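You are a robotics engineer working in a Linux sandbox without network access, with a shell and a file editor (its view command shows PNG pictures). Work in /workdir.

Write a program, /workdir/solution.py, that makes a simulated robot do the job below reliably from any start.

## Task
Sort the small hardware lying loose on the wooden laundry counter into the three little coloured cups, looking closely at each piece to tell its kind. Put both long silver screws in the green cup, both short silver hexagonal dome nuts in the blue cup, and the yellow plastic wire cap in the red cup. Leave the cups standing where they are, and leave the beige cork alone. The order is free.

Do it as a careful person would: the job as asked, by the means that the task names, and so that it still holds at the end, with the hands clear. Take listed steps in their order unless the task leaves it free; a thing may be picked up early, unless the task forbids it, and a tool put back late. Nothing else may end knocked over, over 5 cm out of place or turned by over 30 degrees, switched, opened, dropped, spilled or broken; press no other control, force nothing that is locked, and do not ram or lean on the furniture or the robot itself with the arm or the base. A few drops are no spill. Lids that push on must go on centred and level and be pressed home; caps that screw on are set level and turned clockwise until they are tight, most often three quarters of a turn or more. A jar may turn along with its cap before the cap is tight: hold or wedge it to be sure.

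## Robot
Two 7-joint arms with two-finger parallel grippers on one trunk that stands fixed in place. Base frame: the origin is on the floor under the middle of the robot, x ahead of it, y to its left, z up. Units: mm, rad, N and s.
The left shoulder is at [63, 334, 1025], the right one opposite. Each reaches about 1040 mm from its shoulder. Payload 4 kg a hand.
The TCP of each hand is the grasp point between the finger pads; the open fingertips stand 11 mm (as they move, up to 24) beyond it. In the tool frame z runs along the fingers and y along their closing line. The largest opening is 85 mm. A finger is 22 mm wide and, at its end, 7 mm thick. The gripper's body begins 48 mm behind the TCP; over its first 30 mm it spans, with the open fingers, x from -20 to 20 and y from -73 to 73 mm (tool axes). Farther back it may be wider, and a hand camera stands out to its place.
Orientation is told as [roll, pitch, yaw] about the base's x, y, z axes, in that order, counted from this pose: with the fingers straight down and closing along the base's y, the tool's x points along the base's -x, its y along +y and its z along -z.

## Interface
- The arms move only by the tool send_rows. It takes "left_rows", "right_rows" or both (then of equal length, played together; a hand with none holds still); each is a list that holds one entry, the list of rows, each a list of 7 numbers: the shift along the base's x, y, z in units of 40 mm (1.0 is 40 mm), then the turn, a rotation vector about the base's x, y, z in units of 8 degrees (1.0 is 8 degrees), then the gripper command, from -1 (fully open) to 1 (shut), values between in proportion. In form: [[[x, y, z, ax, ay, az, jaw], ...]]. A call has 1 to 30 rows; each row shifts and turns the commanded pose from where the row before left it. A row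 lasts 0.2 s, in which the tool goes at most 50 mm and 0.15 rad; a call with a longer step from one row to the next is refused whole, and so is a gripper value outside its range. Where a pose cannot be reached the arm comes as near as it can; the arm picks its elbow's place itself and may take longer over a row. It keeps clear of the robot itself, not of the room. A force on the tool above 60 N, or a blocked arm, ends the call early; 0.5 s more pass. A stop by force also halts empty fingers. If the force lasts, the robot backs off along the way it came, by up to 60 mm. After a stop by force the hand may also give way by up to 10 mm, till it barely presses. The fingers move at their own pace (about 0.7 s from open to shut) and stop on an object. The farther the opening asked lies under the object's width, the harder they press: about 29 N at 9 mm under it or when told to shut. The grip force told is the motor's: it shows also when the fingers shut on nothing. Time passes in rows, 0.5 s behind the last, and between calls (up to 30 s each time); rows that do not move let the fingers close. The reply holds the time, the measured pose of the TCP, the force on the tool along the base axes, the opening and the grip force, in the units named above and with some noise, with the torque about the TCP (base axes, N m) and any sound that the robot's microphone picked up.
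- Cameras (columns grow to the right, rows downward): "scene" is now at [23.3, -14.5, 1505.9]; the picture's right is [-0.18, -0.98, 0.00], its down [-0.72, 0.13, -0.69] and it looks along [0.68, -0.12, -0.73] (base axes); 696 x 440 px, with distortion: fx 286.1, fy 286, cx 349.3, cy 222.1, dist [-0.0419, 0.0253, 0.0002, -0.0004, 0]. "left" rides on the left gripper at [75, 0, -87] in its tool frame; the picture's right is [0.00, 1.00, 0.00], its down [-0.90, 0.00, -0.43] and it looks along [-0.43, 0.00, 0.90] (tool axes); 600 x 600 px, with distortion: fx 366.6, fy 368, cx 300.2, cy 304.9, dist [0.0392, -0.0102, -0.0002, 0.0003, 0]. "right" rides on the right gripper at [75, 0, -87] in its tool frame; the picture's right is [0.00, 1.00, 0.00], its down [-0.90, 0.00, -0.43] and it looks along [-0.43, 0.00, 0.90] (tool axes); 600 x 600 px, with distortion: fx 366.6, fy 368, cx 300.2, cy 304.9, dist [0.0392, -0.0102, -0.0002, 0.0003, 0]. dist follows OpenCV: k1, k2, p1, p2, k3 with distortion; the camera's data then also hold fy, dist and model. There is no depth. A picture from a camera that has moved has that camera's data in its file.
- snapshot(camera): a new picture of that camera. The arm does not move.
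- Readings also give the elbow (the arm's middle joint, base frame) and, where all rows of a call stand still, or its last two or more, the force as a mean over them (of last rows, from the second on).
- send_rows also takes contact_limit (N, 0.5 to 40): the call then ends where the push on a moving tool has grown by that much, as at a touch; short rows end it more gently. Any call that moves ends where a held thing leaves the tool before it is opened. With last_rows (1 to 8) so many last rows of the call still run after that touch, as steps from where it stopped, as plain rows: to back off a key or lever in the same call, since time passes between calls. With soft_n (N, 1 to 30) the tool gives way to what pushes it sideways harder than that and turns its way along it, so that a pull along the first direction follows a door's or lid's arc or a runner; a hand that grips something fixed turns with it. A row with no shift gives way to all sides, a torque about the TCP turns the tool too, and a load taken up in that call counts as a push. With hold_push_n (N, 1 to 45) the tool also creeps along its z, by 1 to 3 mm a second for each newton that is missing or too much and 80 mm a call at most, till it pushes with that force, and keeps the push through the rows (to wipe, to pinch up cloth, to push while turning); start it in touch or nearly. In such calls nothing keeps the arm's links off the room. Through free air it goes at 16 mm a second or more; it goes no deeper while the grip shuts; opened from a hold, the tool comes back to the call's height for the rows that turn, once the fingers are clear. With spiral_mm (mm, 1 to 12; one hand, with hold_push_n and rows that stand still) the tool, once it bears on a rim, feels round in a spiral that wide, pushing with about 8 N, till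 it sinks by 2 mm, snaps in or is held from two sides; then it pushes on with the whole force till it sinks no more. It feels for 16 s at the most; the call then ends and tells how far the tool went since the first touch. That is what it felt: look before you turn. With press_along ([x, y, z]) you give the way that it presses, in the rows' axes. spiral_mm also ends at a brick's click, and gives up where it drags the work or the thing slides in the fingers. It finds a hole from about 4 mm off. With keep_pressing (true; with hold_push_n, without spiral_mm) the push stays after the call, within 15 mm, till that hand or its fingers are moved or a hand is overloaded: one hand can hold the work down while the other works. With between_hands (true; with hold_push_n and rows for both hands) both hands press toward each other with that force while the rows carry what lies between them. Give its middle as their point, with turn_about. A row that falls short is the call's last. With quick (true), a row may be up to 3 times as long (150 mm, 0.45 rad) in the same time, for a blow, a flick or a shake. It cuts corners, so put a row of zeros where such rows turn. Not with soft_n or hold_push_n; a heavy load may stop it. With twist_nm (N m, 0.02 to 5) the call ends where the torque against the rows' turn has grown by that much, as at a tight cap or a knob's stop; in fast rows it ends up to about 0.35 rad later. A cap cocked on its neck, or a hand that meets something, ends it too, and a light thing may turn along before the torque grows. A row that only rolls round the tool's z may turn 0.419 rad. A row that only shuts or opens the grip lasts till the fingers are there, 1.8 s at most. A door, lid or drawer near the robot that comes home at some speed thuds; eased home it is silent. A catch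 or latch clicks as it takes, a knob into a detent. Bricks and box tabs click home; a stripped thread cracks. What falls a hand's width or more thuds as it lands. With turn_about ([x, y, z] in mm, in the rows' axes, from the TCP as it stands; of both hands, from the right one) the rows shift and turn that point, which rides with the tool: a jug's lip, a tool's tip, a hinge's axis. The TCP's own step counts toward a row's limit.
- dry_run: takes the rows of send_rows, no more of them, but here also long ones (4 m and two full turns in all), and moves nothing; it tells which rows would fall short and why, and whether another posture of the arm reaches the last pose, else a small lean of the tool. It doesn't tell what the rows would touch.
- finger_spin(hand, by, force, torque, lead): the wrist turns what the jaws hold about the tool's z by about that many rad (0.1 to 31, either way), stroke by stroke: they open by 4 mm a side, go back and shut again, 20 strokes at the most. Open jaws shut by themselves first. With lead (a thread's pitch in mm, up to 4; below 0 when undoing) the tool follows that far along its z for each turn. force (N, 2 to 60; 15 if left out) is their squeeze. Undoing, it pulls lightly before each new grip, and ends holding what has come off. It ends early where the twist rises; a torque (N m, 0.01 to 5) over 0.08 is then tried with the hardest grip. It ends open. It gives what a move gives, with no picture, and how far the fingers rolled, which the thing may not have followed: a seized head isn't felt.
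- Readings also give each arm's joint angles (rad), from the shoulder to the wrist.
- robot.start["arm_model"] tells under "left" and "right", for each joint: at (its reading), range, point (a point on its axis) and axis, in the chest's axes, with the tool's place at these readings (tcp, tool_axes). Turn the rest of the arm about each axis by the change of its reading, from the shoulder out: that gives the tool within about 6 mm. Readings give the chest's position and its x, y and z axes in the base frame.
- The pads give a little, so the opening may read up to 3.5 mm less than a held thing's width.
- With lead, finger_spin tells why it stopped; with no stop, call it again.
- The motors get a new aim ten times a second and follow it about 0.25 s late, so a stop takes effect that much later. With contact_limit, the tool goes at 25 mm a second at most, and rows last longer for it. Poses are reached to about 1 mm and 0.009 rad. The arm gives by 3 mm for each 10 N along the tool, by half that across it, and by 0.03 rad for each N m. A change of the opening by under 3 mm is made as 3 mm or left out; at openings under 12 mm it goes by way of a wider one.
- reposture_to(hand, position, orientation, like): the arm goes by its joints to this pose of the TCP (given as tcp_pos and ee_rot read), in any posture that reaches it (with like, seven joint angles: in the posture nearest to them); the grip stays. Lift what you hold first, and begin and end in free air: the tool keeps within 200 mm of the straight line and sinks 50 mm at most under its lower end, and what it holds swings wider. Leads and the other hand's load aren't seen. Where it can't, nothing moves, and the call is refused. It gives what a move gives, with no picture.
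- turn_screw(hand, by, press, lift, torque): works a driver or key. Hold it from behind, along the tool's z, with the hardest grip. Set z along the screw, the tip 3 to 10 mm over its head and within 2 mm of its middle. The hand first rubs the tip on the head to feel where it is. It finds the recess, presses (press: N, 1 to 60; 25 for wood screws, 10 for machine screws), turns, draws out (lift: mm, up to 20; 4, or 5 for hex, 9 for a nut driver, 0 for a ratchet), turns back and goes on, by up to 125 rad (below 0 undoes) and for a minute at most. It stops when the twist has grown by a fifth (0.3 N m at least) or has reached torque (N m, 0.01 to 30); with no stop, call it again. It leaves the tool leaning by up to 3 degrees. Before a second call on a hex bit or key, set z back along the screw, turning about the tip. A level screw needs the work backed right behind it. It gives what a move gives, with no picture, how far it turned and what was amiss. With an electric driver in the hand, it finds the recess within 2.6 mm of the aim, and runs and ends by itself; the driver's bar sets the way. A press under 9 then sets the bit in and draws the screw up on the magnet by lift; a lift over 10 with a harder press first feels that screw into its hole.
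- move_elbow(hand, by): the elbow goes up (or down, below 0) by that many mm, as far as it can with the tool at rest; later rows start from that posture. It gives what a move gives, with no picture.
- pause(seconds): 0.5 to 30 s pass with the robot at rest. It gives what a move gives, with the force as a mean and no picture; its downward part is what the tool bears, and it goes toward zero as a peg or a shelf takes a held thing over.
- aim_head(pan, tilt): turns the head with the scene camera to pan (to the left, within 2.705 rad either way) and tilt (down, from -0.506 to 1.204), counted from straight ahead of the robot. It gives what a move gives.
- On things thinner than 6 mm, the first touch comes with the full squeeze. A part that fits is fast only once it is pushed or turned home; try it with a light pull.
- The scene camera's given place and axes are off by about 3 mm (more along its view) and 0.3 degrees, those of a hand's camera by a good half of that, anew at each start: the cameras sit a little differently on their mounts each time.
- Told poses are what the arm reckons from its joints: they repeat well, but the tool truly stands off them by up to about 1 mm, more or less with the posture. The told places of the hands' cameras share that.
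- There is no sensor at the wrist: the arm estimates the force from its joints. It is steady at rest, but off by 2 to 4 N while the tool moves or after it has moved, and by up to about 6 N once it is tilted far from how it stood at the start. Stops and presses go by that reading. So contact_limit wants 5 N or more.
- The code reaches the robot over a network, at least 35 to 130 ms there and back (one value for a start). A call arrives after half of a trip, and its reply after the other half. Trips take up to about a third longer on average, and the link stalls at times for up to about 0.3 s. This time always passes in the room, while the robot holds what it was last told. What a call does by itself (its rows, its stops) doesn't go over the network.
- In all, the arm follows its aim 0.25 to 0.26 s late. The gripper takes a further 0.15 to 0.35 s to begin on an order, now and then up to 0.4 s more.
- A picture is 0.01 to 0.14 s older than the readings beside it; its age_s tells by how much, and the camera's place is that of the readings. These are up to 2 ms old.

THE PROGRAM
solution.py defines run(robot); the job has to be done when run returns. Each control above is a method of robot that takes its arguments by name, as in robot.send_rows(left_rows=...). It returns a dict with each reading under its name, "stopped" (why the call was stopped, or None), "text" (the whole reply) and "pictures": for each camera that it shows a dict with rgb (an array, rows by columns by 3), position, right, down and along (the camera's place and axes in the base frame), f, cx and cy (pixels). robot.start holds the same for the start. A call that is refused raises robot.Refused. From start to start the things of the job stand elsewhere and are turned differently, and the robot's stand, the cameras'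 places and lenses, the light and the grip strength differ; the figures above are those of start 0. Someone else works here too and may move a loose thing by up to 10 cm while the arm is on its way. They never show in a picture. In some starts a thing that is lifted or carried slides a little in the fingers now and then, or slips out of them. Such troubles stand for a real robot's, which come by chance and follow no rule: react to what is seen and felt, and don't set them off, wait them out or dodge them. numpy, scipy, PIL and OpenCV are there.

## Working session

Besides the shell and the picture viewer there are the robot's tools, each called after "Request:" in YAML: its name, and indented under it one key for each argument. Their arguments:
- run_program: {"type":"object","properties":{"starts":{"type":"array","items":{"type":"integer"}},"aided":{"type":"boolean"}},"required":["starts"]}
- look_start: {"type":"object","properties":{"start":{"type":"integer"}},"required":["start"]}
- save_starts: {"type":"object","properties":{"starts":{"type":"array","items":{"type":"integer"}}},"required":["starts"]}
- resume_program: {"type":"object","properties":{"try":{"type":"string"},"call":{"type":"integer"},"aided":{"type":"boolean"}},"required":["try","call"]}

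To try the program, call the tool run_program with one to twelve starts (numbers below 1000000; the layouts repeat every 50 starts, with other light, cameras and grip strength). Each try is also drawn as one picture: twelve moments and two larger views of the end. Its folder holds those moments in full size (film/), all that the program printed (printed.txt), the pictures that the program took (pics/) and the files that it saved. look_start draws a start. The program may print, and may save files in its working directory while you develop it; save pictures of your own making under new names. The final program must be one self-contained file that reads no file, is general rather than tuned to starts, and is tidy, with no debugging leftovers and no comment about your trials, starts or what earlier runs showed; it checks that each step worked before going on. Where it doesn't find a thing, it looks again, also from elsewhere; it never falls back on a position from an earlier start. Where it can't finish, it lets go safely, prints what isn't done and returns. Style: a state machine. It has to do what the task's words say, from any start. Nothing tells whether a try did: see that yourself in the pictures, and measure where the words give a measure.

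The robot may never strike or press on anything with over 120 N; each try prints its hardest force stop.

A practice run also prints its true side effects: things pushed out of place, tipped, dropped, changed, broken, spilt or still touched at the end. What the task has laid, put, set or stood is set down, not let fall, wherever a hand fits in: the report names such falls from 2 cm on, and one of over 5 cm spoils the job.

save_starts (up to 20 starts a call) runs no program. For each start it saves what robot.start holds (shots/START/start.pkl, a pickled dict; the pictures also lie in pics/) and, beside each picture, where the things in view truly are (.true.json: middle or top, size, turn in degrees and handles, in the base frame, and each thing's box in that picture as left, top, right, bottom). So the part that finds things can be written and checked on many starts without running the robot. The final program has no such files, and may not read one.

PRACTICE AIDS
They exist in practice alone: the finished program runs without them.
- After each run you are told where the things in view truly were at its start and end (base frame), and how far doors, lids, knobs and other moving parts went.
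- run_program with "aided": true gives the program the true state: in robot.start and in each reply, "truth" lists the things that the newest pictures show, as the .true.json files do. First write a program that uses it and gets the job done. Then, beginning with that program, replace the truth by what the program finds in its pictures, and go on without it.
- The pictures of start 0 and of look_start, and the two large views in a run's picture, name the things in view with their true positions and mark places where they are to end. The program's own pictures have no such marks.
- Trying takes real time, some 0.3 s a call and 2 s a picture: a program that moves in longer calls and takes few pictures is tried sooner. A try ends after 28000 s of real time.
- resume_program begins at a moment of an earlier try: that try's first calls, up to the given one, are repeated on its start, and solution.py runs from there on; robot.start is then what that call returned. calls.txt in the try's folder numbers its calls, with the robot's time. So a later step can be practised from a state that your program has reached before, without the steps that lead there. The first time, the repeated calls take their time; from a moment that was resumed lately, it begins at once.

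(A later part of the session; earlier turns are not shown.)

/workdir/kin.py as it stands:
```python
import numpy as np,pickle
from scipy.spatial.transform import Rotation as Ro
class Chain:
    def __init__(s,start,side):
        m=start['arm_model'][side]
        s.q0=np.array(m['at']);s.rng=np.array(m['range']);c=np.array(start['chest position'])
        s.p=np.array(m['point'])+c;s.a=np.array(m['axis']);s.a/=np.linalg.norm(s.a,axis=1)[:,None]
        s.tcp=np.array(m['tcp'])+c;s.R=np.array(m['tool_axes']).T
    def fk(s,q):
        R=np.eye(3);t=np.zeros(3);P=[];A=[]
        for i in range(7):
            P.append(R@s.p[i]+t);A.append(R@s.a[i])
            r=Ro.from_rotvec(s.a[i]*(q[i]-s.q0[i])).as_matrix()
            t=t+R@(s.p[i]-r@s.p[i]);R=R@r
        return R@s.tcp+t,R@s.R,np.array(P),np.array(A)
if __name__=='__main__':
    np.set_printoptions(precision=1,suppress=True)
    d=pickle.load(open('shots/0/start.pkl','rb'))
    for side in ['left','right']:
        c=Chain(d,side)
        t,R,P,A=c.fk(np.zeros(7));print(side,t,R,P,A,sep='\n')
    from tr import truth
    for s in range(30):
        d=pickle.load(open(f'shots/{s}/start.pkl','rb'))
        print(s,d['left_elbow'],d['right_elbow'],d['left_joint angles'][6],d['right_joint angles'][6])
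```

View /workdir/v/a.png

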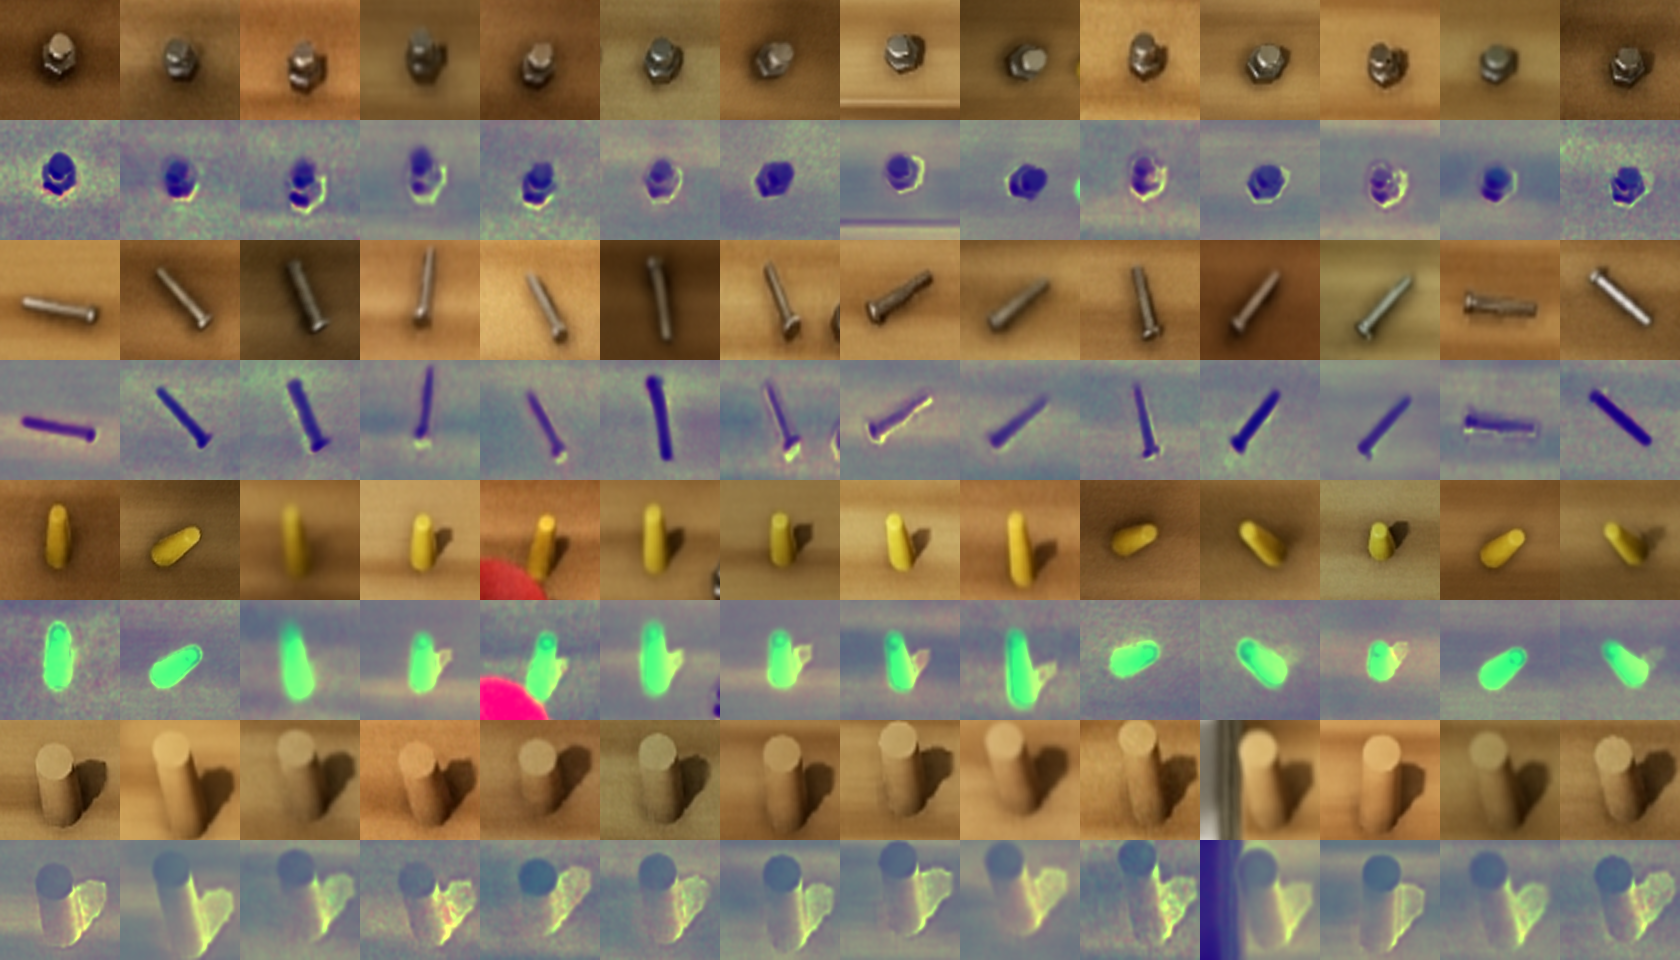

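```bash
mkdir -p /workdir/src; cd /workdir/src; cat > 1_head.py <<'E'
"""Sort two screws, two dome nuts and a wire cap from the counter into three coloured cups.

Lengths are in mm and angles in rad, in the robot's base frame. A hand's pose is the vector
[x, y, z, heading, lean x, lean y]: the point between the fingertips, the direction in which
the hand's camera stands out, and how far the fingers point away from straight down.
"""
from dataclasses import dataclass
from enum import Enum, auto
from itertools import product

import cv2
import numpy as np
from scipy.spatial.transform import Rotation


@dataclass(frozen=True)
class Kind:
    """A kind of hardware: where it belongs, its size and how it is gripped."""
    cup: str
    count: int
    length: float
    width: float
    height: float
    opening: float      # of the fingers on the way down
    held: tuple         # range of openings that mean it is in the fingers
    tip_gap: float      # fingertips above the counter when they shut
    roll: float         # sideways lean that a grip tolerates well


KINDS = {
    "screw": Kind("green", 2, 37, 9, 7, 22, (2.0, 11.0), 0.6, 0.10),
    "nut": Kind("blue", 2, 18, 18, 13, 31, (8.0, 21.0), 1.2, 0.16),
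    "cap": Kind("red", 1, 14, 14, 22, 29, (5.0, 24.0), 3.0, 0.16),
}
CUPS = ("green", "blue", "red")

# The counter and what is on it; heights are counted from the counter's top.
TOP = 900.0
CUP_HEIGHT, CUP_FLOOR = 31.0, 7.0
CUP_RADIUS, CUP_FLOOR_RADIUS = 33.0, 17.5
CORK_HEIGHT, CORK_RADIUS = 30.0, 11.0
LOW, TALL = 32.0, 130.0                 # small things; bulky things such as cans
SIDE_GAP, SIDE_HEIGHT = 30.0, 230.0     # the laundry basket and the wall beside the counter
SHELF_DEPTH, SHELF_HEIGHT = 230.0, 235.0    # what hangs from the back wall
CARRY, TRAVEL = 40.0, 145.0             # fingertips over the small things; over all things

# The robot.
HANDS = ("left", "right")
SHOULDER = {"left": np.array([60.0, 330.0, 1025.0]), "right": np.array([60.0, -330.0, 1025.0])}
PARKED = {"left": np.array([310.0, 400.0, 1190.0, 0, 0, 0]),
          "right": np.array([310.0, -350.0, 1190.0, 0, 0, 0])}
TIP = 24.0                              # nearly shut fingertips beyond the TCP
WRIST = 333.5                           # wrist joint behind the fingertips
REACH = 724.0                           # shoulder to wrist joint, short of a straight arm
WIDE = 85.0
LENS = np.array([75.0, 0.0, -87.0 - TIP])
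DOWN = np.diag([1.0, -1.0, -1.0])


@dataclass(eq=False)
class Thing:
    """Something seen on the counter; axis is the direction that the fingers should lie along."""
    name: str
    xy: np.ndarray
    axis: float = 0.0
    period: float = 0.0     # the grip may be turned by multiples of this; 0 for any turn
    quality: float = 1.0


class Hindered(Exception):
    """A step did not go as planned."""


def unit(angle):
    return np.stack([np.cos(angle), np.sin(angle)], axis=-1)


def bearing(vector):
    return np.arctan2(vector[..., 1], vector[..., 0])


def norm(vector):
    return np.linalg.norm(vector, axis=-1)


def wrap(angle, period=2 * np.pi):
    return (angle + period / 2) % period - period / 2


def axes(poses):
    """The tool's axes, as columns, for one pose or many."""
    poses = np.asarray(poses, float)
    flat = poses.reshape(-1, 6)
    zero = np.zeros(len(flat))
    lean = Rotation.from_rotvec(np.c_[flat[:, 5], -flat[:, 4], zero])
    turn = Rotation.from_rotvec(np.c_[zero, zero, flat[:, 3]])
    return ((lean * turn).as_matrix() @ DOWN).reshape(poses.shape[:-1] + (3, 3))


def carried(poses, points):
    """Where points that ride with the tool lie at these poses."""
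    return np.asarray(poses)[..., None, :3] + points @ np.swapaxes(axes(poses), -1, -2)


def shifted(pose, x=0.0, y=0.0, z=0.0):
    return pose + np.array([x, y, z, 0, 0, 0])


E
cat > 2_arms.py <<'E'
class Arms:
    """Moves the hands along straight lines and keeps the latest readings."""

    def __init__(self, robot):
        self.robot = robot
        self.now = robot.start
        self.asked = {hand: WIDE for hand in HANDS}
        self.heading = {}
        for hand in HANDS:
            # The last joint is mid-range with the camera ahead, so its reading tells the way there.
            model = robot.start["arm_model"][hand]
            self.heading[hand] = np.pi * np.sign(model["at"][6] * model["axis"][6][2])

    def pose(self, hand):
        tool = Rotation.from_euler("xyz", self.now[hand + "_ee_rot"]).as_matrix() @ np.diag([-1, 1, -1])
        along = tool[:, 2]
        lean = unit(bearing(along)) * np.arctan2(norm(along[:2]), -along[2])
        upright = Rotation.from_rotvec([-lean[1], lean[0], 0]).apply(tool[:, 0])
        self.heading[hand] += wrap(bearing(upright) - self.heading[hand])
        return np.r_[self.now[hand + "_tcp_pos"] + TIP * along, self.heading[hand], lean]

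    def opening(self, hand):
        return self.now[hand + "_gripper_width"]

    def rows(self, hand, waypoints, step):
        """Rows for send_rows that lead from the hand's pose through the waypoints."""
        poses = [self.pose(hand)]
        for goal in waypoints:
            change = goal - poses[-1]
            count = max(norm(change[:3]) / step, (abs(change[3]) + norm(change[4:])) / 0.14, 1)
            poses.extend(np.linspace(poses[-1], goal, int(np.ceil(count)) + 1)[1:])
        tools = axes(poses)
        shifts = np.diff(np.array(poses)[:, :3] - TIP * tools[:, :, 2], axis=0) / 40
        turns = Rotation.from_matrix(tools[1:] @ tools[:-1].transpose(0, 2, 1)).as_rotvec()
        jaw = np.full(len(shifts), 1 - 2 * self.asked[hand] / WIDE)
        return np.c_[shifts, turns / np.radians(8), jaw].tolist()

    def send(self, hand, rows, **options):
        """Plays the rows; returns why they were stopped, if they were."""
        for first in range(0, len(rows), 30):
            self.now = self.robot.send_rows(**{hand + "_rows": [rows[first:first + 30]]}, **options)
            if self.now["stopped"]:
                return self.now["stopped"]
        return None

    def move(self, hand, *waypoints, opening=None, step=42.0, **options):
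        """Moves through free air, and checks that the hand arrived."""
        if opening is not None:
            self.asked[hand] = opening
        stopped = self.send(hand, self.rows(hand, waypoints, step), **options)
        miss = self.pose(hand) - waypoints[-1]
        if stopped or norm(miss[:3]) > 5 or norm(miss[3:]) > 0.06:
            raise Hindered(stopped or f"the {hand} hand fell {norm(miss[:3]):.0f} mm short")

    def feel(self, hand, goal, step):
        """Moves gently towards the goal; returns whether a touch ended the move."""
        return bool(self.send(hand, self.rows(hand, [goal], step), contact_limit=6))

    def grip(self, hand, opening):
        """Drives the fingers to this opening with the hand at rest; returns the opening reached."""
        self.asked[hand] = opening
        self.send(hand, [[0, 0, 0, 0, 0, 0, 1 - 2 * opening / WIDE]])
        return self.opening(hand)


E
cat > 4_room.py <<'E'
class Room:
    """What is known of the counter: its edges, the things on it and the space they take."""
    CELL = 2.0

    def __init__(self, low, high):
        self.low, self.high = low, high     # corners of the top: front right, back left
        self.origin = low - 150
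        spans = [np.arange(a, b + 150, self.CELL) for a, b in zip(self.origin, high)]
        self.cells = np.stack(np.meshgrid(*spans, indexing="ij"), axis=-1)
        self.seen = np.zeros(self.cells.shape[:2], bool)
        self.bare = np.zeros(self.cells.shape[:2], bool)
        self.things = []

    def holds(self, xy, margin=0.0):
        """Whether these places are on the counter, at least a margin from its edges."""
        return np.all((xy > self.low + margin) & (xy < self.high - margin), axis=-1)

    def nearest(self, name, xy, within=np.inf):
        near = [t for t in self.things if t.name == name and norm(t.xy - xy) < within]
        return min(near, key=lambda t: norm(t.xy - xy), default=None)

    def cup(self, colour):
        return next((t for t in self.things if t.name == colour), None)

    def absorb(self, view, found):
        """Replaces what was believed about the part of the counter that a view shows."""
        def outdated(old):
            again = any(new.name == old.name and (old.name in CUPS or norm(new.xy - old.xy) < 12)
                        for new in found)
            return again or view.shows_bare(old.xy)

        self.things = [old for old in self.things if not outdated(old)] + found
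        seen, bare = view.ground(self.cells, found)
        self.seen |= seen
        self.bare |= bare

    def obstacles(self, without):
        """Layers of obstacles: their height and the distance to them from each cell."""
        clutter = (self.seen & ~self.bare & self.holds(self.cells, 10)).astype(np.uint8)
        clutter = cv2.morphologyEx(clutter, cv2.MORPH_OPEN, disc(1))
        tall = cv2.morphologyEx(cv2.morphologyEx(clutter, cv2.MORPH_CLOSE, disc(2)),
                                cv2.MORPH_OPEN, disc(11))
        low = clutter > 0
        for thing in self.things:
            radius = (CUP_RADIUS if thing.name in CUPS else
                      KINDS[thing.name].width / 2 if thing.name in KINDS else CORK_RADIUS)
            half = (KINDS["screw"].length / 2 - radius) * (thing.name == "screw")
            offset = self.cells - thing.xy
            along = np.clip(offset @ unit(thing.axis), -half, half)
            gap = norm(offset - along[..., None] * unit(thing.axis)) - radius
            low = low & (gap > 5) if thing is without else low | (gap < 0)
        y = self.cells[..., 1]
        sides = (y < self.low[1] - SIDE_GAP) | (y > self.high[1] + SIDE_GAP)
        return [(height, self.CELL * cv2.distanceTransform((mask == 0).astype(np.uint8), cv2.DIST_L2, 5))
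                for height, mask in ((LOW, low), (TALL, tall), (SIDE_HEIGHT, sides))]

    def clearance(self, poses, opening, layers):
        """The least gap between the hand at each pose and the obstacles."""
        balls = hand_balls(opening)
        centres = carried(poses, balls[:, :3])
        index = np.rint((centres[..., :2] - self.origin) / self.CELL).astype(int)
        index = np.clip(index, 0, np.array(self.seen.shape) - 1)
        heights = centres[..., 2] - TOP
        gaps = [np.hypot(np.maximum(self.high[0] - SHELF_DEPTH - centres[..., 0], 0),
                         np.maximum(SHELF_HEIGHT - heights, 0))]
        for height, distance in layers:
            gaps.append(np.hypot(distance[index[..., 0], index[..., 1]], np.maximum(heights - height, 0)))
        return (np.min(gaps, axis=0) - balls[:, 3]).min(axis=-1)


def disc(radius):
    return cv2.getStructuringElement(cv2.MORPH_ELLIPSE, (2 * radius + 1,) * 2)


def hand_balls(opening):
    """Balls (x, y, z from the fingertips, and radius) that cover the hand and its cameras."""
    half = opening / 2
    side = [(7, half + 3, -4, 5), (-7, half + 3, -4, 5), (5, half + 6, -16, 8), (-5, half + 6, -16, 8),
            (0, half + 7, -32, 13), (0, half + 10, -52, 17), (0, half / 2 + 28, -74, 20),
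            (0, half / 4 + 43, -98, 20), (0, 48, -118, 20), (62, 25, -175, 26)]
    middle = [(0, 0, -125, 40), (0, 0, -170, 46), (0, 0, -220, 46), (0, 0, -270, 46),
              (0, 0, -WRIST, 55), (78, 0, -124, 25)]
    return np.array(side + [(x, -y, z, r) for x, y, z, r in side] + middle, float)


def finger_corners(opening):
    """Outer corners of the fingers' ends, from the fingertips."""
    return np.array([(x, side * (opening / 2 + thickness), z)
                     for thickness, z in ((7, 0), (13, -11), (13, -22), (14, -33), (18, -44))
                     for x in (-11, 11) for side in (-1, 1)], float)


def at_height(poses, points, height):
    """The poses, shifted so that the lowest of the tool's points is this high over the counter."""
    poses = np.array(poses, float)
    poses[..., 2] += TOP + height - carried(poses, points)[..., 2].min(axis=-1)
    return poses


class Planner:
    """Chooses poses by cost: within reach, clear of obstacles, and leaning no more than needed."""
    IMPOSSIBLE = 1000.0

    def __init__(self, room, hand, without=None):
        self.room, self.hand = room, hand
        self.shoulder = SHOULDER[hand]
        self.layers = room.obstacles(without)

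    def outward(self, xy):
        return bearing(xy - self.shoulder[:2])

    def cost(self, poses, opening):
        """What speaks against each pose, for the arm and for the things around."""
        wrists = poses[..., :3] - WRIST * axes(poses)[..., 2]
        twist = np.abs(poses[..., 3] - self.outward(poses[..., :2]))
        inward = -np.sum(poses[..., 4:] * unit(self.outward(poses[..., :2])), axis=-1)
        other = PARKED["left" if self.hand == "right" else "right"]
        apart = np.minimum(norm(poses[..., :2] - other[:2]), norm(wrists[..., :2] - other[:2]))
        barred = (norm(wrists - self.shoulder) > REACH) | (twist > 2.1) | (inward > 0.2) | (apart < 250)
        tight = np.maximum(16 - self.room.clearance(poses, opening, self.layers), 0)
        return self.IMPOSSIBLE * barred + (tight / 6) ** 2 + 0.2 * twist ** 2

    def view(self, xy, height):
        """A pose with the camera over this place, or as near as it can come; and its cost."""
        grid = np.array(list(product(np.arange(0.25, 0.8, 0.05), np.arange(-0.4, 0.41, 0.1),
                                     np.arange(0, 241, 15))))
        poses = np.c_[np.zeros((len(grid), 2)), np.full(len(grid), TOP + height),
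                      np.zeros(len(grid)), grid[:, :2]]
        poses[:, :2] = xy - grid[:, 2:] * unit(self.outward(xy)) - carried(poses, LENS[None])[:, 0, :2]
        cost = (self.cost(poses, WIDE) + (grid[:, 0] - 0.25) ** 2 * 8 + grid[:, 1] ** 2 * 12
                + grid[:, 2] / 30)
        return poses[np.argmin(cost)], cost.min()

    def raised(self, pose, opening):
        """A pose at travel height from which a straight line leads down to this one."""
        back = np.arange(0, 151, 10.0)
        poses = np.tile(pose, (len(back), 1))
        poses[:, :2] -= back[:, None] * unit(self.outward(pose[:2]))
        poses[:, 2] = max(pose[2], TOP + TRAVEL)
        cost = self.cost(poses, opening) + self.cost((poses + pose) / 2, opening) + back / 50
        return poses[np.argmin(cost)]

    def grasp(self, piece):
        """The pose in which the fingers touch the counter on both sides of a piece; and its cost."""
        kind = KINDS[piece.name]
        outward = self.outward(piece.xy)
        headings = outward + wrap(piece.axis - outward + np.arange(0, 6.28, piece.period or np.pi / 12))
        heading, pitch, roll = np.array(list(product(
            headings, np.arange(-12, 13) * 0.05, np.arange(-8, 9) * 0.04))).T
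        lean = pitch[:, None] * unit(heading) + roll[:, None] * unit(heading + np.pi / 2)
        poses = np.c_[np.tile(np.r_[piece.xy, TOP], (len(heading), 1)), heading, lean]
        poses = at_height(poses, finger_corners(kind.opening), 0)
        cost = (self.cost(poses, kind.opening) + self.cost(shifted(poses, z=CARRY), kind.opening)
                + (pitch / 0.25) ** 2 + (roll / kind.roll) ** 2 + (roll / kind.roll / 1.5) ** 4)
        return poses[np.argmin(cost)], cost.min()

    def release(self, cup, load, opening, floor, aside):
        """The deepest pose that keeps the fingers and their load off a cup's wall; and its cost."""
        outward = self.outward(cup.xy)
        turn, lean, ahead = np.array(list(product(
            np.arange(-6, 7) * np.pi / 12, np.arange(0, 0.86, 0.03), np.arange(-4, 11, 2)))).T
        poses = np.c_[np.zeros((len(turn), 3)), outward + turn, lean[:, None] * unit(outward)]
        poses[:, :2] = (cup.xy + aside + ahead[:, None] * unit(outward)
                        - carried(poses, load)[..., :2].mean(axis=1))
        points = np.r_[load, finger_corners(opening)]
        places = carried(poses, points)
        flare = (CUP_HEIGHT - CUP_FLOOR) / (CUP_RADIUS - 1.5 - CUP_FLOOR_RADIUS)
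        wall = CUP_FLOOR + flare * (norm(places[..., :2] - cup.xy) + 2.5 - CUP_FLOOR_RADIUS)
        lowest = np.clip(wall, floor + 2, CUP_HEIGHT + 4)
        poses[:, 2] = TOP + (lowest - places[..., 2]).max(axis=1)
        fall = carried(poses, load)[..., 2].mean(axis=1) - TOP - floor
        cost = (self.cost(poses, opening) + self.cost(at_height(poses, points, CARRY), opening)
                + (fall / 10) ** 2 + (lean / 0.45) ** 2 + (lean / 0.6) ** 4 + np.abs(ahead) / 8)
        return poses[np.argmin(cost)], cost.min()

    def route(self, start, goal, opening, shun):
        """Waypoints for a low carry that passes beside, not over, the things to shun."""
        across = unit(bearing(goal[:2] - start[:2]) + np.pi / 2)
        ways, costs = [], []
        for part, aside, turned, up in product((0.25, 0.5, 0.75), np.arange(-120, 121, 20),
                                               (0, 0.5, 1), (0, TRAVEL - CARRY)):
            via = start + (goal - start) * np.array([part, part, part, turned, part, part])
            via = shifted(via, *(aside * across), up + 3)
            way = np.r_[np.linspace(start, via, 16), np.linspace(via, goal, 16)]
            cost = self.cost(way[1:-1], opening).max() + abs(aside) / 60 + abs(turned - part) + up / 15
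            for thing in shun:
                room = CUP_RADIUS + 35 if thing.name in CUPS else CORK_RADIUS + 30
                cost += (max(room - norm(way[:, :2] - thing.xy).min(), 0) / 15) ** 2
            ways.append([via, goal])
            costs.append(cost)
        return ways[np.argmin(costs)]


E
cat > 5_job.py <<'E'
class State(Enum):
    PREPARE = auto()
    SURVEY = auto()
    CHOOSE = auto()
    INSPECT = auto()
    APPROACH = auto()
    GRASP = auto()
    CARRY = auto()
    RELEASE = auto()
    CONFIRM = auto()
    RECOVER = auto()
    FINISH = auto()


class Sorter:
    """The state machine. Each state is the method of its name, which returns the next state."""

    def __init__(self, robot):
        self.robot = robot
        self.arms = Arms(robot)
        self.room = None
        self.hand = None        # the hand that is over the counter
        self.piece = None
        self.goal = None        # the planned pose of the next grasp or release
        self.load = None        # outline of the held piece, from the fingertips
        self.sorted = {name: 0 for name in KINDS}
        self.surveys = 0
        self.tries = 0

    def run(self):
        state = State.PREPARE
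        while state is not State.FINISH:
            try:
                state = getattr(self, state.name.lower())()
            except (Hindered, self.robot.Refused) as trouble:
                print(f"{state.name.lower()}: {trouble}")
                state = State.FINISH if state is State.RECOVER else State.RECOVER
        self.finish()

    # Moving and looking.

    def rise(self):
        """Takes the working hand up to travel height."""
        pose = self.arms.pose(self.hand)
        if pose[2] < TOP + TRAVEL - 5:
            clear = shifted(pose, z=max(TOP + CARRY - pose[2], 0))
            planner = Planner(self.room, self.hand)
            self.arms.move(self.hand, clear, planner.raised(clear, self.arms.asked[self.hand]))

    def gate(self, pose):
        """The high pose by which the working hand goes between its parking place and this pose."""
        parked = PARKED[self.hand]
        y = np.clip(pose[1], PARKED["right"][1], PARKED["left"][1])
        return np.r_[380.0, y, parked[2:]]

    def park(self):
        if self.hand:
            self.rise()
            self.arms.move(self.hand, self.gate(self.arms.pose(self.hand)), PARKED[self.hand])
            self.hand = None

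    def travel(self, hand, *waypoints, opening):
        """Brings a hand to a high pose over the counter, and on, with the other one parked."""
        if hand == self.hand:
            self.rise()
        else:
            self.park()
            self.hand = hand
            waypoints = (self.gate(waypoints[0]), *waypoints)
        self.arms.move(hand, *waypoints, opening=opening)

    def glance(self):
        """Takes a picture with the working hand and notes what it shows."""
        picture = self.robot.snapshot(camera=self.hand)["pictures"][self.hand]
        view = HandView(picture, self.arms.opening(self.hand), self.room)
        found = view.things()
        self.room.absorb(view, found)
        return view, found

    def look(self, xy, hand=None, height=TRAVEL):
        """Looks down on a place, with the given hand or with the one that suits."""
        plans = {h: Planner(self.room, h).view(xy, height) for h in HANDS}
        if hand is None or plans[hand][1] > Planner.IMPOSSIBLE:
            hand = min(HANDS, key=lambda h: plans[h][1] + 1.5 * (h != self.hand))
        self.travel(hand, plans[hand][0], opening=WIDE)
        return self.glance()

    # Planning.

    def outline(self, piece, pose):
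        """The underside of a piece, in the frame of the hand that grips it at this pose."""
        kind = KINDS[piece.name]
        ring = unit(np.arange(8) * np.pi / 4) * [kind.length / 2, kind.width / 2]
        ring = piece.xy + ring @ np.array([unit(piece.axis), unit(piece.axis + np.pi / 2)])
        return (np.c_[ring, np.full(8, TOP)] - pose[:3]) @ axes(pose)

    def plan_release(self, hand, piece, load, opening):
        kind = KINDS[piece.name]
        cup = self.room.cup(kind.cup)
        planner = Planner(self.room, hand, cup)
        inside = self.sorted[piece.name]
        aside = np.zeros(2)
        if piece.name == "nut":
            aside = unit(planner.outward(cup.xy)) * (-6 if inside else 5)
        return planner.release(cup, load, opening, CUP_FLOOR + kind.height * min(inside, 1), aside)

    def plan_grasp(self, piece):
        """The hand and pose that serve best to take a piece and bring it to its cup."""
        plans = []
        for hand in HANDS:
            pose, cost = Planner(self.room, hand, piece).grasp(piece)
            load = self.outline(piece, pose)
            cost += self.plan_release(hand, piece, load, KINDS[piece.name].width + 4)[1]
            plans.append((cost + 0.5 * (hand != self.hand), hand, pose))
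            print("   plan", piece.name, hand, pose.round(2), round(cost, 1))  # DEV
        return min(plans, key=lambda plan: plan[0])[1:]

    def holding(self):
        low, high = KINDS[self.piece.name].held
        return self.arms.asked[self.hand] == 0 and low < self.arms.opening(self.hand) < high

    # The states.

    def prepare(self):
        """Parks both hands, with their cameras ahead, and finds the counter."""
        for hand in HANDS:
            halfway = PARKED[hand].copy()
            halfway[3] = self.arms.pose(hand)[3] * 0.65
            self.arms.move(hand, halfway, PARKED[hand])
        self.robot.aim_head(pan=-0.15, tilt=0.72)
        self.room = Room(*counter_corners(self.robot.snapshot(camera="scene")["pictures"]["scene"]))
        return State.SURVEY

    def survey(self):
        """Looks over the whole of the counter that is within reach."""
        self.surveys += 1
        low, high = self.room.low, self.room.high
        rows = [low[0] + 70, low[0] + 270]
        for y in np.linspace(low[1] + 230, high[1] - 150, 3):
            for x in rows:
                self.look(np.array([x, y]))
            rows.reverse()
        return State.CHOOSE

    def choose(self):
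        loose = [t for t in self.room.things if t.name in KINDS and self.room.cup(KINDS[t.name].cup)]
        self.tries += 1
        if not loose or self.tries > 12:
            return State.FINISH
        self.piece = max(loose, key=lambda t: t.xy[1])
        return State.INSPECT

    def inspect(self):
        """Looks at the piece from straight above to tell its kind and how it lies."""
        hand, _ = self.plan_grasp(self.piece)
        _, found = self.look(self.piece.xy, hand)
        self.piece = self.room.nearest(self.piece.name, self.piece.xy, 25)
        return State.APPROACH if self.piece in found else State.CHOOSE

    def approach(self):
        """Hovers over the piece and checks that it is still between the fingers' ways."""
        hand, self.goal = self.plan_grasp(self.piece)
        opening = KINDS[self.piece.name].opening
        hover = shifted(self.goal, z=CARRY)
        self.travel(hand, Planner(self.room, hand).raised(hover, opening), hover, opening=opening)
        _, found = self.glance()
        seen = self.room.nearest(self.piece.name, self.piece.xy, 8)
        if seen not in found:
            return State.CHOOSE
        self.piece = seen
        self.goal[:2] = seen.xy
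        return State.GRASP

    def grasp(self):
        """Touches the counter on both sides of the piece, shuts the fingers and lifts."""
        hand, kind = self.hand, KINDS[self.piece.name]
        self.arms.move(hand, shifted(self.goal, z=CARRY - 8), shifted(self.goal, z=26))
        if self.arms.feel(hand, shifted(self.goal, z=4), 5):
            raise Hindered("the fingers met something beside the " + self.piece.name)
        self.arms.feel(hand, shifted(self.goal, z=-5), 1.5)
        pose = shifted(self.arms.pose(hand), z=kind.tip_gap)
        print("   touch", (self.arms.pose(hand) - self.goal).round(2))  # DEV
        self.arms.move(hand, pose)
        self.arms.grip(hand, 0)
        if not self.holding():
            raise Hindered(f"the fingers missed the {self.piece.name}")
        self.load = self.outline(self.piece, pose)
        self.room.things.remove(self.piece)
        self.arms.move(hand, shifted(self.goal, z=CARRY + kind.tip_gap), step=15)
        return State.CARRY

    def carry(self):
        """Carries the piece low over the counter to its cup, and checks where the cup stands."""
        hand, colour = self.hand, KINDS[self.piece.name].cup
        opening = max(self.arms.opening(hand) + 6, 13)
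        self.goal, _ = self.plan_release(hand, self.piece, self.load, opening)
        hover = at_height(self.goal, np.r_[self.load, finger_corners(opening)], CARRY)
        shun = [t for t in self.room.things if t.name not in KINDS and t.name != colour]
        way = Planner(self.room, hand).route(self.arms.pose(hand), hover, opening, shun)
        self.arms.move(hand, *way, step=30)
        if not self.holding():
            raise Hindered(f"the {self.piece.name} slipped out")
        before = self.room.cup(colour)
        self.glance()
        cup = self.room.cup(colour)
        if norm(cup.xy - before.xy) > 6:
            return State.CARRY
        self.goal[:2] += cup.xy - before.xy
        return State.RELEASE

    def release(self):
        """Sets the piece down inside the cup and lifts the fingers out."""
        hand = self.hand
        hover = self.arms.pose(hand)
        hover[:2] = self.goal[:2]
        self.arms.move(hand, hover)
        self.arms.feel(hand, self.goal, 5)
        print("   release", self.goal.round(2), (self.arms.pose(hand) - self.goal).round(2))  # DEV
        if not self.holding():
            raise Hindered(f"the {self.piece.name} slipped out")
        self.arms.grip(hand, max(self.arms.opening(hand) + 6, 13))
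        self.sorted[self.piece.name] += 1
        self.arms.move(hand, hover, step=12)
        return State.CONFIRM

    def confirm(self):
        self.look(self.room.cup(KINDS[self.piece.name].cup).xy, self.hand)
        return State.CHOOSE

    def recover(self):
        here = self.arms.pose(self.hand)
        self.arms.grip(self.hand, KINDS[self.piece.name].opening)
        self.look(here[:2], self.hand)
        return State.CHOOSE

    def finish(self):
        self.park()


def run(robot):
    Sorter(robot).run()
E
cat > 3_truth.py <<'E'
class HandView:
    truth = None
    def __init__(self, picture, opening, room):
        self.p = picture
    def pix(self, xy):
        p = self.p; d = np.r_[xy, TOP] - p["position"]
        return p["cx"] + p["f"] * (d @ p["right"]) / (d @ p["along"]), p["cy"] + p["f"] * (d @ p["down"]) / (d @ p["along"])
    def vis(self, xy):
        u, v = self.pix(xy); return 20 < u < 580 and 20 < v < 350
    def things(self):
        out = []
        T = HandView.truth
        for t in T:
            c = np.array(t["centre"])
            if c[2] > 1000 or not self.vis(c[:2]): continue
            if t["name"] == "muffin cup":
                u, v = self.pix(c[:2]); u = int(u); v = int(v)
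                px = self.p["rgb"][max(v-25,0):v+5, max(u-25,0):u+25].reshape(-1, 3).astype(float) + 5
                s = [np.mean(px[:, 1] > 1.3 * np.maximum(px[:, 0], px[:, 2])), np.mean(px[:, 2] > 1.3 * px[:, 0]), np.mean(px[:, 0] > 2.5 * px[:, 1])]
                if max(s) > 0.3: out.append(Thing(CUPS[int(np.argmax(s))], c[:2]))
            elif t["name"] == "cork": out.append(Thing("cork", c[:2]))
            elif t["name"] in ("wood screw", "cap nut", "wire cap"):
                if any(k["name"] == "muffin cup" and norm(np.array(k["centre"][:2]) - c[:2]) < 26 for k in T): continue
                n = {"wood screw": "screw", "cap nut": "nut", "wire cap": "cap"}[t["name"]]
                out.append(Thing(n, c[:2], np.radians(t["yaw"] + 90), {"screw": np.pi, "nut": np.pi / 3, "cap": 0}[n]))
        return out
    def shows_bare(self, xy):
        return self.vis(xy) and not any(norm(np.array(t["centre"][:2]) - xy) < 8 for t in HandView.truth)
    def ground(self, cells, found):
        bare = np.ones(cells.shape[:2], bool)
        for t in HandView.truth:
            if "can" in t["name"].split(): return bare & False | (norm(cells - t["centre"][:2]) < 36), ~bare
        return ~bare, ~bare

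def counter_corners(picture):
    p = picture; rgb = cv2.GaussianBlur(p["rgb"].astype(np.float32), (0, 0), 1) + 8
    X, Y = np.meshgrid(np.arange(200, 1300, 4.), np.arange(-900, 600, 4.), indexing="ij")
    R = np.array([p["right"], p["down"], p["along"]]); K = np.array([[p["f"], 0, p["cx"]], [0, p["fy"], p["cy"]], [0, 0, 1]])
    uv = cv2.projectPoints((np.stack([X, Y, X * 0 + TOP], -1).reshape(-1, 3) - p["position"]) @ R.T, np.zeros(3), np.zeros(3), K, p["dist"])[0].reshape(X.shape + (2,)).astype(np.float32)
    im = cv2.remap(rgb, uv[..., 0], uv[..., 1], cv2.INTER_LINEAR, borderValue=(1, 1, 1))
    s = np.log(im[..., 0] / im[..., 2]); ref = np.median(s[(X > 560) & (X < 800) & (Y > -300) & (Y < 100)])
    m = cv2.morphologyEx((s > 0.72 * ref).astype(np.uint8), cv2.MORPH_OPEN, disc(6))
    n, lab, st, _ = cv2.connectedComponentsWithStats(m); m = lab == 1 + np.argmax(st[1:, 4])
    xs = X[m.sum(1) > 25, 0]; ys = Y[0, m.sum(0) > 25]
    print("counter", xs[[0, -1]], ys[[0, -1]])
    return np.array([xs[0] + 15, ys[0]]), np.array([xs[-1], ys[-1]])

E
cat > 9_dev.py <<'E'


class _Spy:
    def __init__(s, robot):
        s._r = robot; s.start = robot.start; s.Refused = robot.Refused; s.last = robot.start; s.n = 0; s.log = []; s.state = ""; s.T = {}
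    def __getattr__(s, name):
        def call(**kw):
            r = getattr(s._r, name)(**kw); s.n += 1
            if "clock" in r: s.last = r
            if "truth" in r: s.T = r["truth"]; HandView.truth = s.T
            if name == "snapshot":
                c = kw["camera"]
                s.log.append(dict(n=s.n, cam=c, pic=r["pictures"][c], truth=r.get("truth"), state=s.state,
                                  opening=s.last.get(c + "_gripper_width")))
            if name == "send_rows":
                h = "left" if "left_rows" in kw else "right"
                print(f"  #{s.n} t{r['clock']} {h[0]} {r[h+'_tcp_pos']} w{r[h+'_gripper_width']} F{r[h+'_force']} q{np.round(r[h+'_joint angles'],2).tolist()} el{np.round(r[h+'_elbow']).tolist()}", (r["stopped"] or "")[:110],
                      [l[:150] for l in r["text"].splitlines() if "short" in l or "sound" in l or "heard" in l] or "")
            return r
        return call


def run(robot):
    import pickle
    np.set_printoptions(suppress=True, linewidth=200)
    spy = _Spy(robot)
    job = Sorter(spy)
    def wrapstate(name, f):
        def g():
            spy.state = name
            print("STATE", name, spy.n, job.piece.name + str(job.piece.xy.round(1)) if job.piece else "")
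            return f()
        return g
    for st in State:
        setattr(job, st.name.lower(), wrapstate(st.name, getattr(job, st.name.lower())))
    try:
        job.run()
    finally:
        for l in spy.log:
            l["pic"] = dict(l["pic"], rgb=cv2.imencode(".png", l["pic"]["rgb"])[1])
        pickle.dump(dict(log=spy.log, room=(job.room.low, job.room.high) if job.room else None), open("log.pkl", "wb"))
        print("END")
E
cat 1_head.py 2_arms.py 3_truth.py 4_room.py 5_job.py 9_dev.py > ../solution.py; python3 -m py_compile ../solution.py
```

```text
(no output)
```

Request:
run_program:
  starts: [19]
  aided: true

```text
start 19: the program crashed; ended at 5 s after 1 calls; force stops 0; side effects: none; picture: runs/005_start19/film.png
truly, at the start (base frame, mm): wood screw middle [765.0, -422.0, 903.0], turned 70.0 degrees; muffin cup middle [811.0, -197.0, 916.0], turned -57.0 degrees; wood screw middle [710.0, 39.0, 903.0], turned -65.0 degrees; cap nut middle [844.0, -391.0, 906.0], turned 178.0 degrees; muffin cup middle [932.0, -159.0, 916.0], turned -23.0 degrees; cap nut middle [802.0, -127.0, 906.0], turned 10.0 degrees; wire cap middle [767.0, 114.0, 911.0], turned -81.0 degrees; muffin cup middle [824.0, 16.0, 916.0], turned -69.0 degrees; shelf pin middle [433.0, -600.0, 1217.0], turned 177.0 degrees; empty root soda can middle [610.0, -510.0, 961.0], turned 120.0 degrees; nuts drawer middle [399.0, -622.0, 1162.0], slid to 0.0 (shut 0.0, open 100.0); shelf pins drawer middle [399.0, -622.0, 1229.0], slid to 0.0 (shut 0.0, open 100.0); felt pads drawer middle [399.0, -622.0, 1295.0], slid to 0.0 (shut 0.0, open 100.0)
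truly, at the end (base frame, mm): wood screw middle [765.0, -422.0, 903.0], turned 70.0 degrees; muffin cup middle [811.0, -197.0, 916.0], turned -57.0 degrees; wood screw middle [710.0, 39.0, 903.0], turned -65.0 degrees; cap nut middle [844.0, -391.0, 906.0], turned 178.0 degrees; muffin cup middle [932.0, -159.0, 916.0], turned -23.0 degrees; cap nut middle [802.0, -127.0, 906.0], turned 10.0 degrees; wire cap middle [767.0, 114.0, 911.0], turned -81.0 degrees; muffin cup middle [824.0, 16.0, 916.0], turned -69.0 degrees; empty root soda can middle [610.0, -510.0, 961.0], turned 120.0 degrees; nuts drawer middle [399.0, -622.0, 1162.0], slid to 0.0 (shut 0.0, open 100.0); shelf pins drawer middle [399.0, -622.0, 1229.0], slid to 0.0 (shut 0.0, open 100.0); felt pads drawer middle [399.0, -622.0, 1295.0], slid to 0.0 (shut 0.0, open 100.0)
truly, parts that move: nuts drawer slides from 0 (shut) to 100 (open) mm: 0 at the start, 0 to 0 on the way, 0 at the end; shelf pins drawer slides from 0 (shut) to 100 (open) mm: 0 at the start, 0 to 0 on the way, 0 at the end; felt pads drawer slides from 0 (shut) to 100 (open) mm: 0 at the start, 0 to 0 on the way, 0 at the end
STATE PREPARE 0 
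  #1 t5.2 l [309.7, 400.3, 1214.3] w85.2 F[0.5, -0.2, 2.6] q[-0.02, -0.11, 0.22, 1.42, 0.02, 1.83, 0.24] el[14.0, 335.0, 1443.0]  
prepare: the left hand fell 1 mm short
STATE RECOVER 1 
END
Traceback (most recent call last):
  File "solution.py", line 691, in run
    job.run()
    ~~~~~~~^^
  File "solution.py", line 447, in run
    state = getattr(self, state.name.lower())()
  File "solution.py", line 686, in g
    return f()
  File "solution.py", line 644, in recover
    here = self.arms.pose(self.hand)
  File "solution.py", line 123, in pose
    tool = Rotation.from_euler("xyz", self.now[hand + "_ee_rot"]).as_matrix() @ np.diag([-1, 1, -1])
                                               ~~~~~^~~~~~~~~~~
TypeError: unsupported operand type(s) for +: 'NoneType' and 'str'
```

```bash
cd /workdir/src; python3 - <<'E'
s=open('2_arms.py').read()
a=s.index("        self.heading = {}");b=s.index("    def pose")
s=s[:a]+'''        self.twist_sign = {hand: np.sign(robot.start["arm_model"][hand]["axis"][6][2]) for hand in HANDS}

'''+s[b:]
a=s.index("        self.heading[hand] += wrap");b=s.index("    def opening")
s=s[:a]+'''        tip = self.now[hand + "_tcp_pos"] + TIP * along
        # The last joint is mid-range with the camera away from the shoulder; it tells the full turns.
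        rough = bearing(tip - SHOULDER[hand]) + self.twist_sign[hand] * self.now[hand + "_joint angles"][6]
        return np.r_[tip, rough + wrap(bearing(upright) - rough), lean]

'''+s[b:]
open('2_arms.py','w').write(s)
E
cat 1_head.py 2_arms.py 3_truth.py 4_room.py 5_job.py 9_dev.py > ../solution.py
```

```text
(no output)
```

Request:
run_program:
  starts: [19]
  aided: true

```text
start 19: the program crashed; ended at 28 s after 15 calls; force stops 0; side effects: none; picture: runs/006_start19/film.png
truly, at the start (base frame, mm): wood screw middle [765.0, -422.0, 903.0], turned 70.0 degrees; muffin cup middle [811.0, -197.0, 916.0], turned -57.0 degrees; wood screw middle [710.0, 39.0, 903.0], turned -65.0 degrees; cap nut middle [844.0, -391.0, 906.0], turned 178.0 degrees; muffin cup middle [932.0, -159.0, 916.0], turned -23.0 degrees; cap nut middle [802.0, -127.0, 906.0], turned 10.0 degrees; wire cap middle [767.0, 114.0, 911.0], turned -81.0 degrees; muffin cup middle [824.0, 16.0, 916.0], turned -69.0 degrees; shelf pin middle [433.0, -600.0, 1217.0], turned 177.0 degrees; empty root soda can middle [610.0, -510.0, 961.0], turned 120.0 degrees; nuts drawer middle [399.0, -622.0, 1162.0], slid to 0.0 (shut 0.0, open 100.0); shelf pins drawer middle [399.0, -622.0, 1229.0], slid to 0.0 (shut 0.0, open 100.0); felt pads drawer middle [399.0, -622.0, 1295.0], slid to 0.0 (shut 0.0, open 100.0)
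truly, at the end (base frame, mm): wood screw middle [710.0, 39.0, 903.0], turned -65.0 degrees; cap nut middle [844.0, -391.0, 906.0], turned 178.0 degrees; muffin cup middle [932.0, -159.0, 916.0], turned -23.0 degrees; cap nut middle [802.0, -127.0, 906.0], turned 10.0 degrees; wire cap middle [767.0, 114.0, 911.0], turned -81.0 degrees; muffin cup middle [824.0, 16.0, 916.0], turned -69.0 degrees
truly, parts that move: nuts drawer slides from 0 (shut) to 100 (open) mm: 0 at the start, 0 to 0 on the way, 0 at the end; shelf pins drawer slides from 0 (shut) to 100 (open) mm: 0 at the start, 0 to 0 on the way, 0 at the end; felt pads drawer slides from 0 (shut) to 100 (open) mm: 0 at the start, 0 to 0 on the way, 0 at the end; peg drawer slides from 0 (shut) to 450 (open) mm: 0 at the start, 0 to 0 on the way, 0 at the end; iron heat dial turns from 0 (shut) to 270 (open) degrees: 0 at the start, 0 to 0 on the way, 0 at the end; tumble dryer start button slides from 0 (shut) to 2 (open) mm: -0 at the start, -0 to -0 on the way, -0 at the end; tumble dryer power button slides from 0 (shut) to 2 (open) mm: -0 at the start, -0 to -0 on the way, -0 at the end
STATE PREPARE 0 
  #1 t5.2 l [309.7, 400.3, 1214.3] w85.2 F[0.5, -0.2, 2.6] q[-0.02, -0.11, 0.22, 1.42, 0.02, 1.83, 0.24] el[14.0, 335.0, 1443.0]  
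  #2 t10.5 r [309.8, -350.4, 1214.0] w85.2 F[1.0, -1.7, 0.7] q[-1.78, -0.41, -0.95, 1.41, -0.36, 1.96, 0.73] el[89.0, -159.0, 1408.0]  
counter [ 480. 1148.] [-692.  296.]
STATE SURVEY 4 
solution.py:272: RuntimeWarning: overflow encountered in multiply
  return [(height, self.CELL * cv2.distanceTransform((mask == 0).astype(np.uint8), cv2.DIST_L2, 5))
  #5 t14.3 r [513.1, -463.1, 1067.7] w85.2 F[-0.2, -1.5, -0.2] q[-2.64, -0.53, -1.7, 1.54, -0.74, 1.38, 0.96] el[246.0, -212.0, 1384.0]  
  #7 t16.3 r [714.7, -461.7, 1068.1] w85.2 F[0.3, -1.2, -0.8] q[-3.06, -0.89, -1.94, 0.73, -1.0, 1.65, 0.6] el[389.0, -288.0, 1285.0]  
  #9 t18.8 r [713.5, -157.4, 1068.4] w85.2 F[0.1, -1.9, -1.0] q[-2.57, -0.93, -1.88, 0.65, -0.96, 1.66, 0.09] el[340.0, -134.0, 1271.0]  
  #11 t20.8 r [513.9, -157.4, 1068.5] w85.2 F[0.5, -1.7, 0.4] q[-1.9, -0.65, -1.59, 1.5, -0.72, 1.38, 0.28] el[132.0, -82.0, 1357.0]  
  #13 t23.4 r [514.2, 145.7, 1068.6] w85.2 F[0.6, -1.4, 0.0] q[-1.97, -0.97, -1.75, 0.61, -0.94, 1.74, -0.48] el[184.0, -1.0, 1256.0]  
  #15 t28.1 r [426.3, 144.6, 1161.3] w85.2 F[0.1, 0.1, -0.2] q[-2.22, -0.83, -3.06, 0.2, 0.0, 2.05, -0.86] el[235.0, -72.0, 1308.0]  ['right hand out of reach, approached as far as the arm can: row 4 (row 4: joint 3, 6 at its end (1 is at the shoulder); short by 30.0 mm and 0.035 rad)']
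survey: the right hand fell 511 mm short
STATE RECOVER 15 
END
Traceback (most recent call last):
  File "solution.py", line 689, in run
    job.run()
    ~~~~~~~^^
  File "solution.py", line 445, in run
    state = getattr(self, state.name.lower())()
  File "solution.py", line 684, in g
    return f()
  File "solution.py", line 643, in recover
    self.arms.grip(self.hand, KINDS[self.piece.name].opening)
                                    ^^^^^^^^^^^^^^^
AttributeError: 'NoneType' object has no attribute 'name'
```

```bash
cd /workdir; python3 - <<'E'
from kin import *
np.set_printoptions(precision=0,suppress=True)
for side,like in (('right',[-0.08,-0.12,0,1.42,0,1.84,0.08]),('left',[-0.27,-0.1,0,1.41,0,1.83,0.27])):
    W=[]
    for s in range(30):
        d=pickle.load(open(f'shots/{s}/start.pkl','rb'));c=Chain(d,side)
        T=[];E=[];C=[]
        for q in np.linspace(c.q0,like,20):
            t,R,P,A=c.fk(q);T.append(t);E.append(P[3]);C.append(t+R@[100,0,-100])
        T=np.array(T);E=np.array(E);C=np.array(C)
        u=T[-1]-T[0];u/=np.linalg.norm(u);dev=np.linalg.norm(np.cross(T-T[0],u),axis=1).max()
        W.append([dev,T[:,2].min()-T[0,2],T[:,1].min(),T[:,1].max(),C[:,1].min(),C[:,1].max(),E[:,1].min()-E[0,1]])
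    W=np.array(W);print(side,T[-1],R.round(2).tolist(),W.min(0),W.max(0))
E
```

```text
right [ 312. -349. 1217.] [[1.0, -0.0, 0.0], [-0.0, -1.0, -0.0], [0.0, 0.0, -1.0]] [   3.  -15. -459. -349. -514. -349. -156.] [  31.    0. -349. -134. -349. -124.    0.]
left [ 313.  399. 1215.] [[1.0, -0.0, 0.0], [-0.0, -1.0, 0.0], [0.0, -0.0, -1.0]] [ 31. -26.  -1. 398.  -1. 398. -21.] [ 88.   0. 163. 399. 160. 399.   0.]
```

```bash
cd /workdir/src; python3 - <<'E'
s=open('2_arms.py').read()
s=s.replace('''    def feel(self''','''    def fold(self, hand):
        """Goes to the parking place by the joints, into the posture with the elbow up."""
        place = PARKED[hand][:3] + [0, 0, TIP]
        swing = self.twist_sign[hand] * bearing(place - SHOULDER[hand])
        self.now = self.robot.reposture_to(hand=hand, position=place.tolist(), orientation=[0, 0, np.pi],
                                           like=[swing, -0.1, 0, 1.42, 0, 1.82, -swing])
        if self.now["stopped"]:
            raise Hindered(self.now["stopped"])

    def feel(self''')
open('2_arms.py','w').write(s)
s=open('5_job.py').read()
a=s.index("    def gate");b=s.index("    def travel")
s=s[:a]+'''    def park(self):
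        if self.hand:
            self.rise()
            self.arms.move(self.hand, GATE[self.hand])
            self.arms.fold(self.hand)
            self.hand = None

'''+s[b:]
s=s.replace("self.gate(waypoints[0])","GATE[hand]")
s=s.replace('''            halfway = PARKED[hand].copy()
            halfway[3] = self.arms.pose(hand)[3] * 0.65
            self.arms.move(hand, halfway, PARKED[hand])
''','''            self.arms.fold(hand)
''')
s=s.replace("self.arms.grip(self.hand, KINDS[self.piece.name].opening)","self.arms.grip(self.hand, 30)")
open('5_job.py','w').write(s)
s=open('1_head.py').read()
s=s.replace('''TIP = 24.0 ''','''GATE = {"left": np.array([460.0, 150.0, 1170.0, 0, 0.1, 0]),      # on the way from there
        "right": np.array([460.0, -280.0, 1170.0, 0, 0.1, 0])}
TIP = 24.0 ''')
open('1_head.py','w').write(s)
s=open('4_room.py').read()
s=s.replace("self.CELL * cv2.distanceTransform((mask == 0).astype(np.uint8), cv2.DIST_L2, 5))","self.CELL * np.minimum(cv2.distanceTransform(np.uint8(mask == 0), cv2.DIST_L2, 5), 500))")
open('4_room.py','w').write(s)
s=open('9_dev.py').read()
s=s.replace('''            if name == "send_rows":
                h = "left" if "left_rows" in kw else "right"''','''            if name in ("send_rows", "reposture_to", "move_elbow"):
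                h = kw.get("hand") or ("left" if "left_rows" in kw else "right")''').replace("#{s.n} t","#{s.n} {name[:4]} t")
s=s.replace('''        print("END")''','''        print("END" + " " * 3000)''')
open('9_dev.py','w').write(s)
E
cat 1_head.py 2_arms.py 3_truth.py 4_room.py 5_job.py 9_dev.py > ../solution.py
```

```text
(no output)
```

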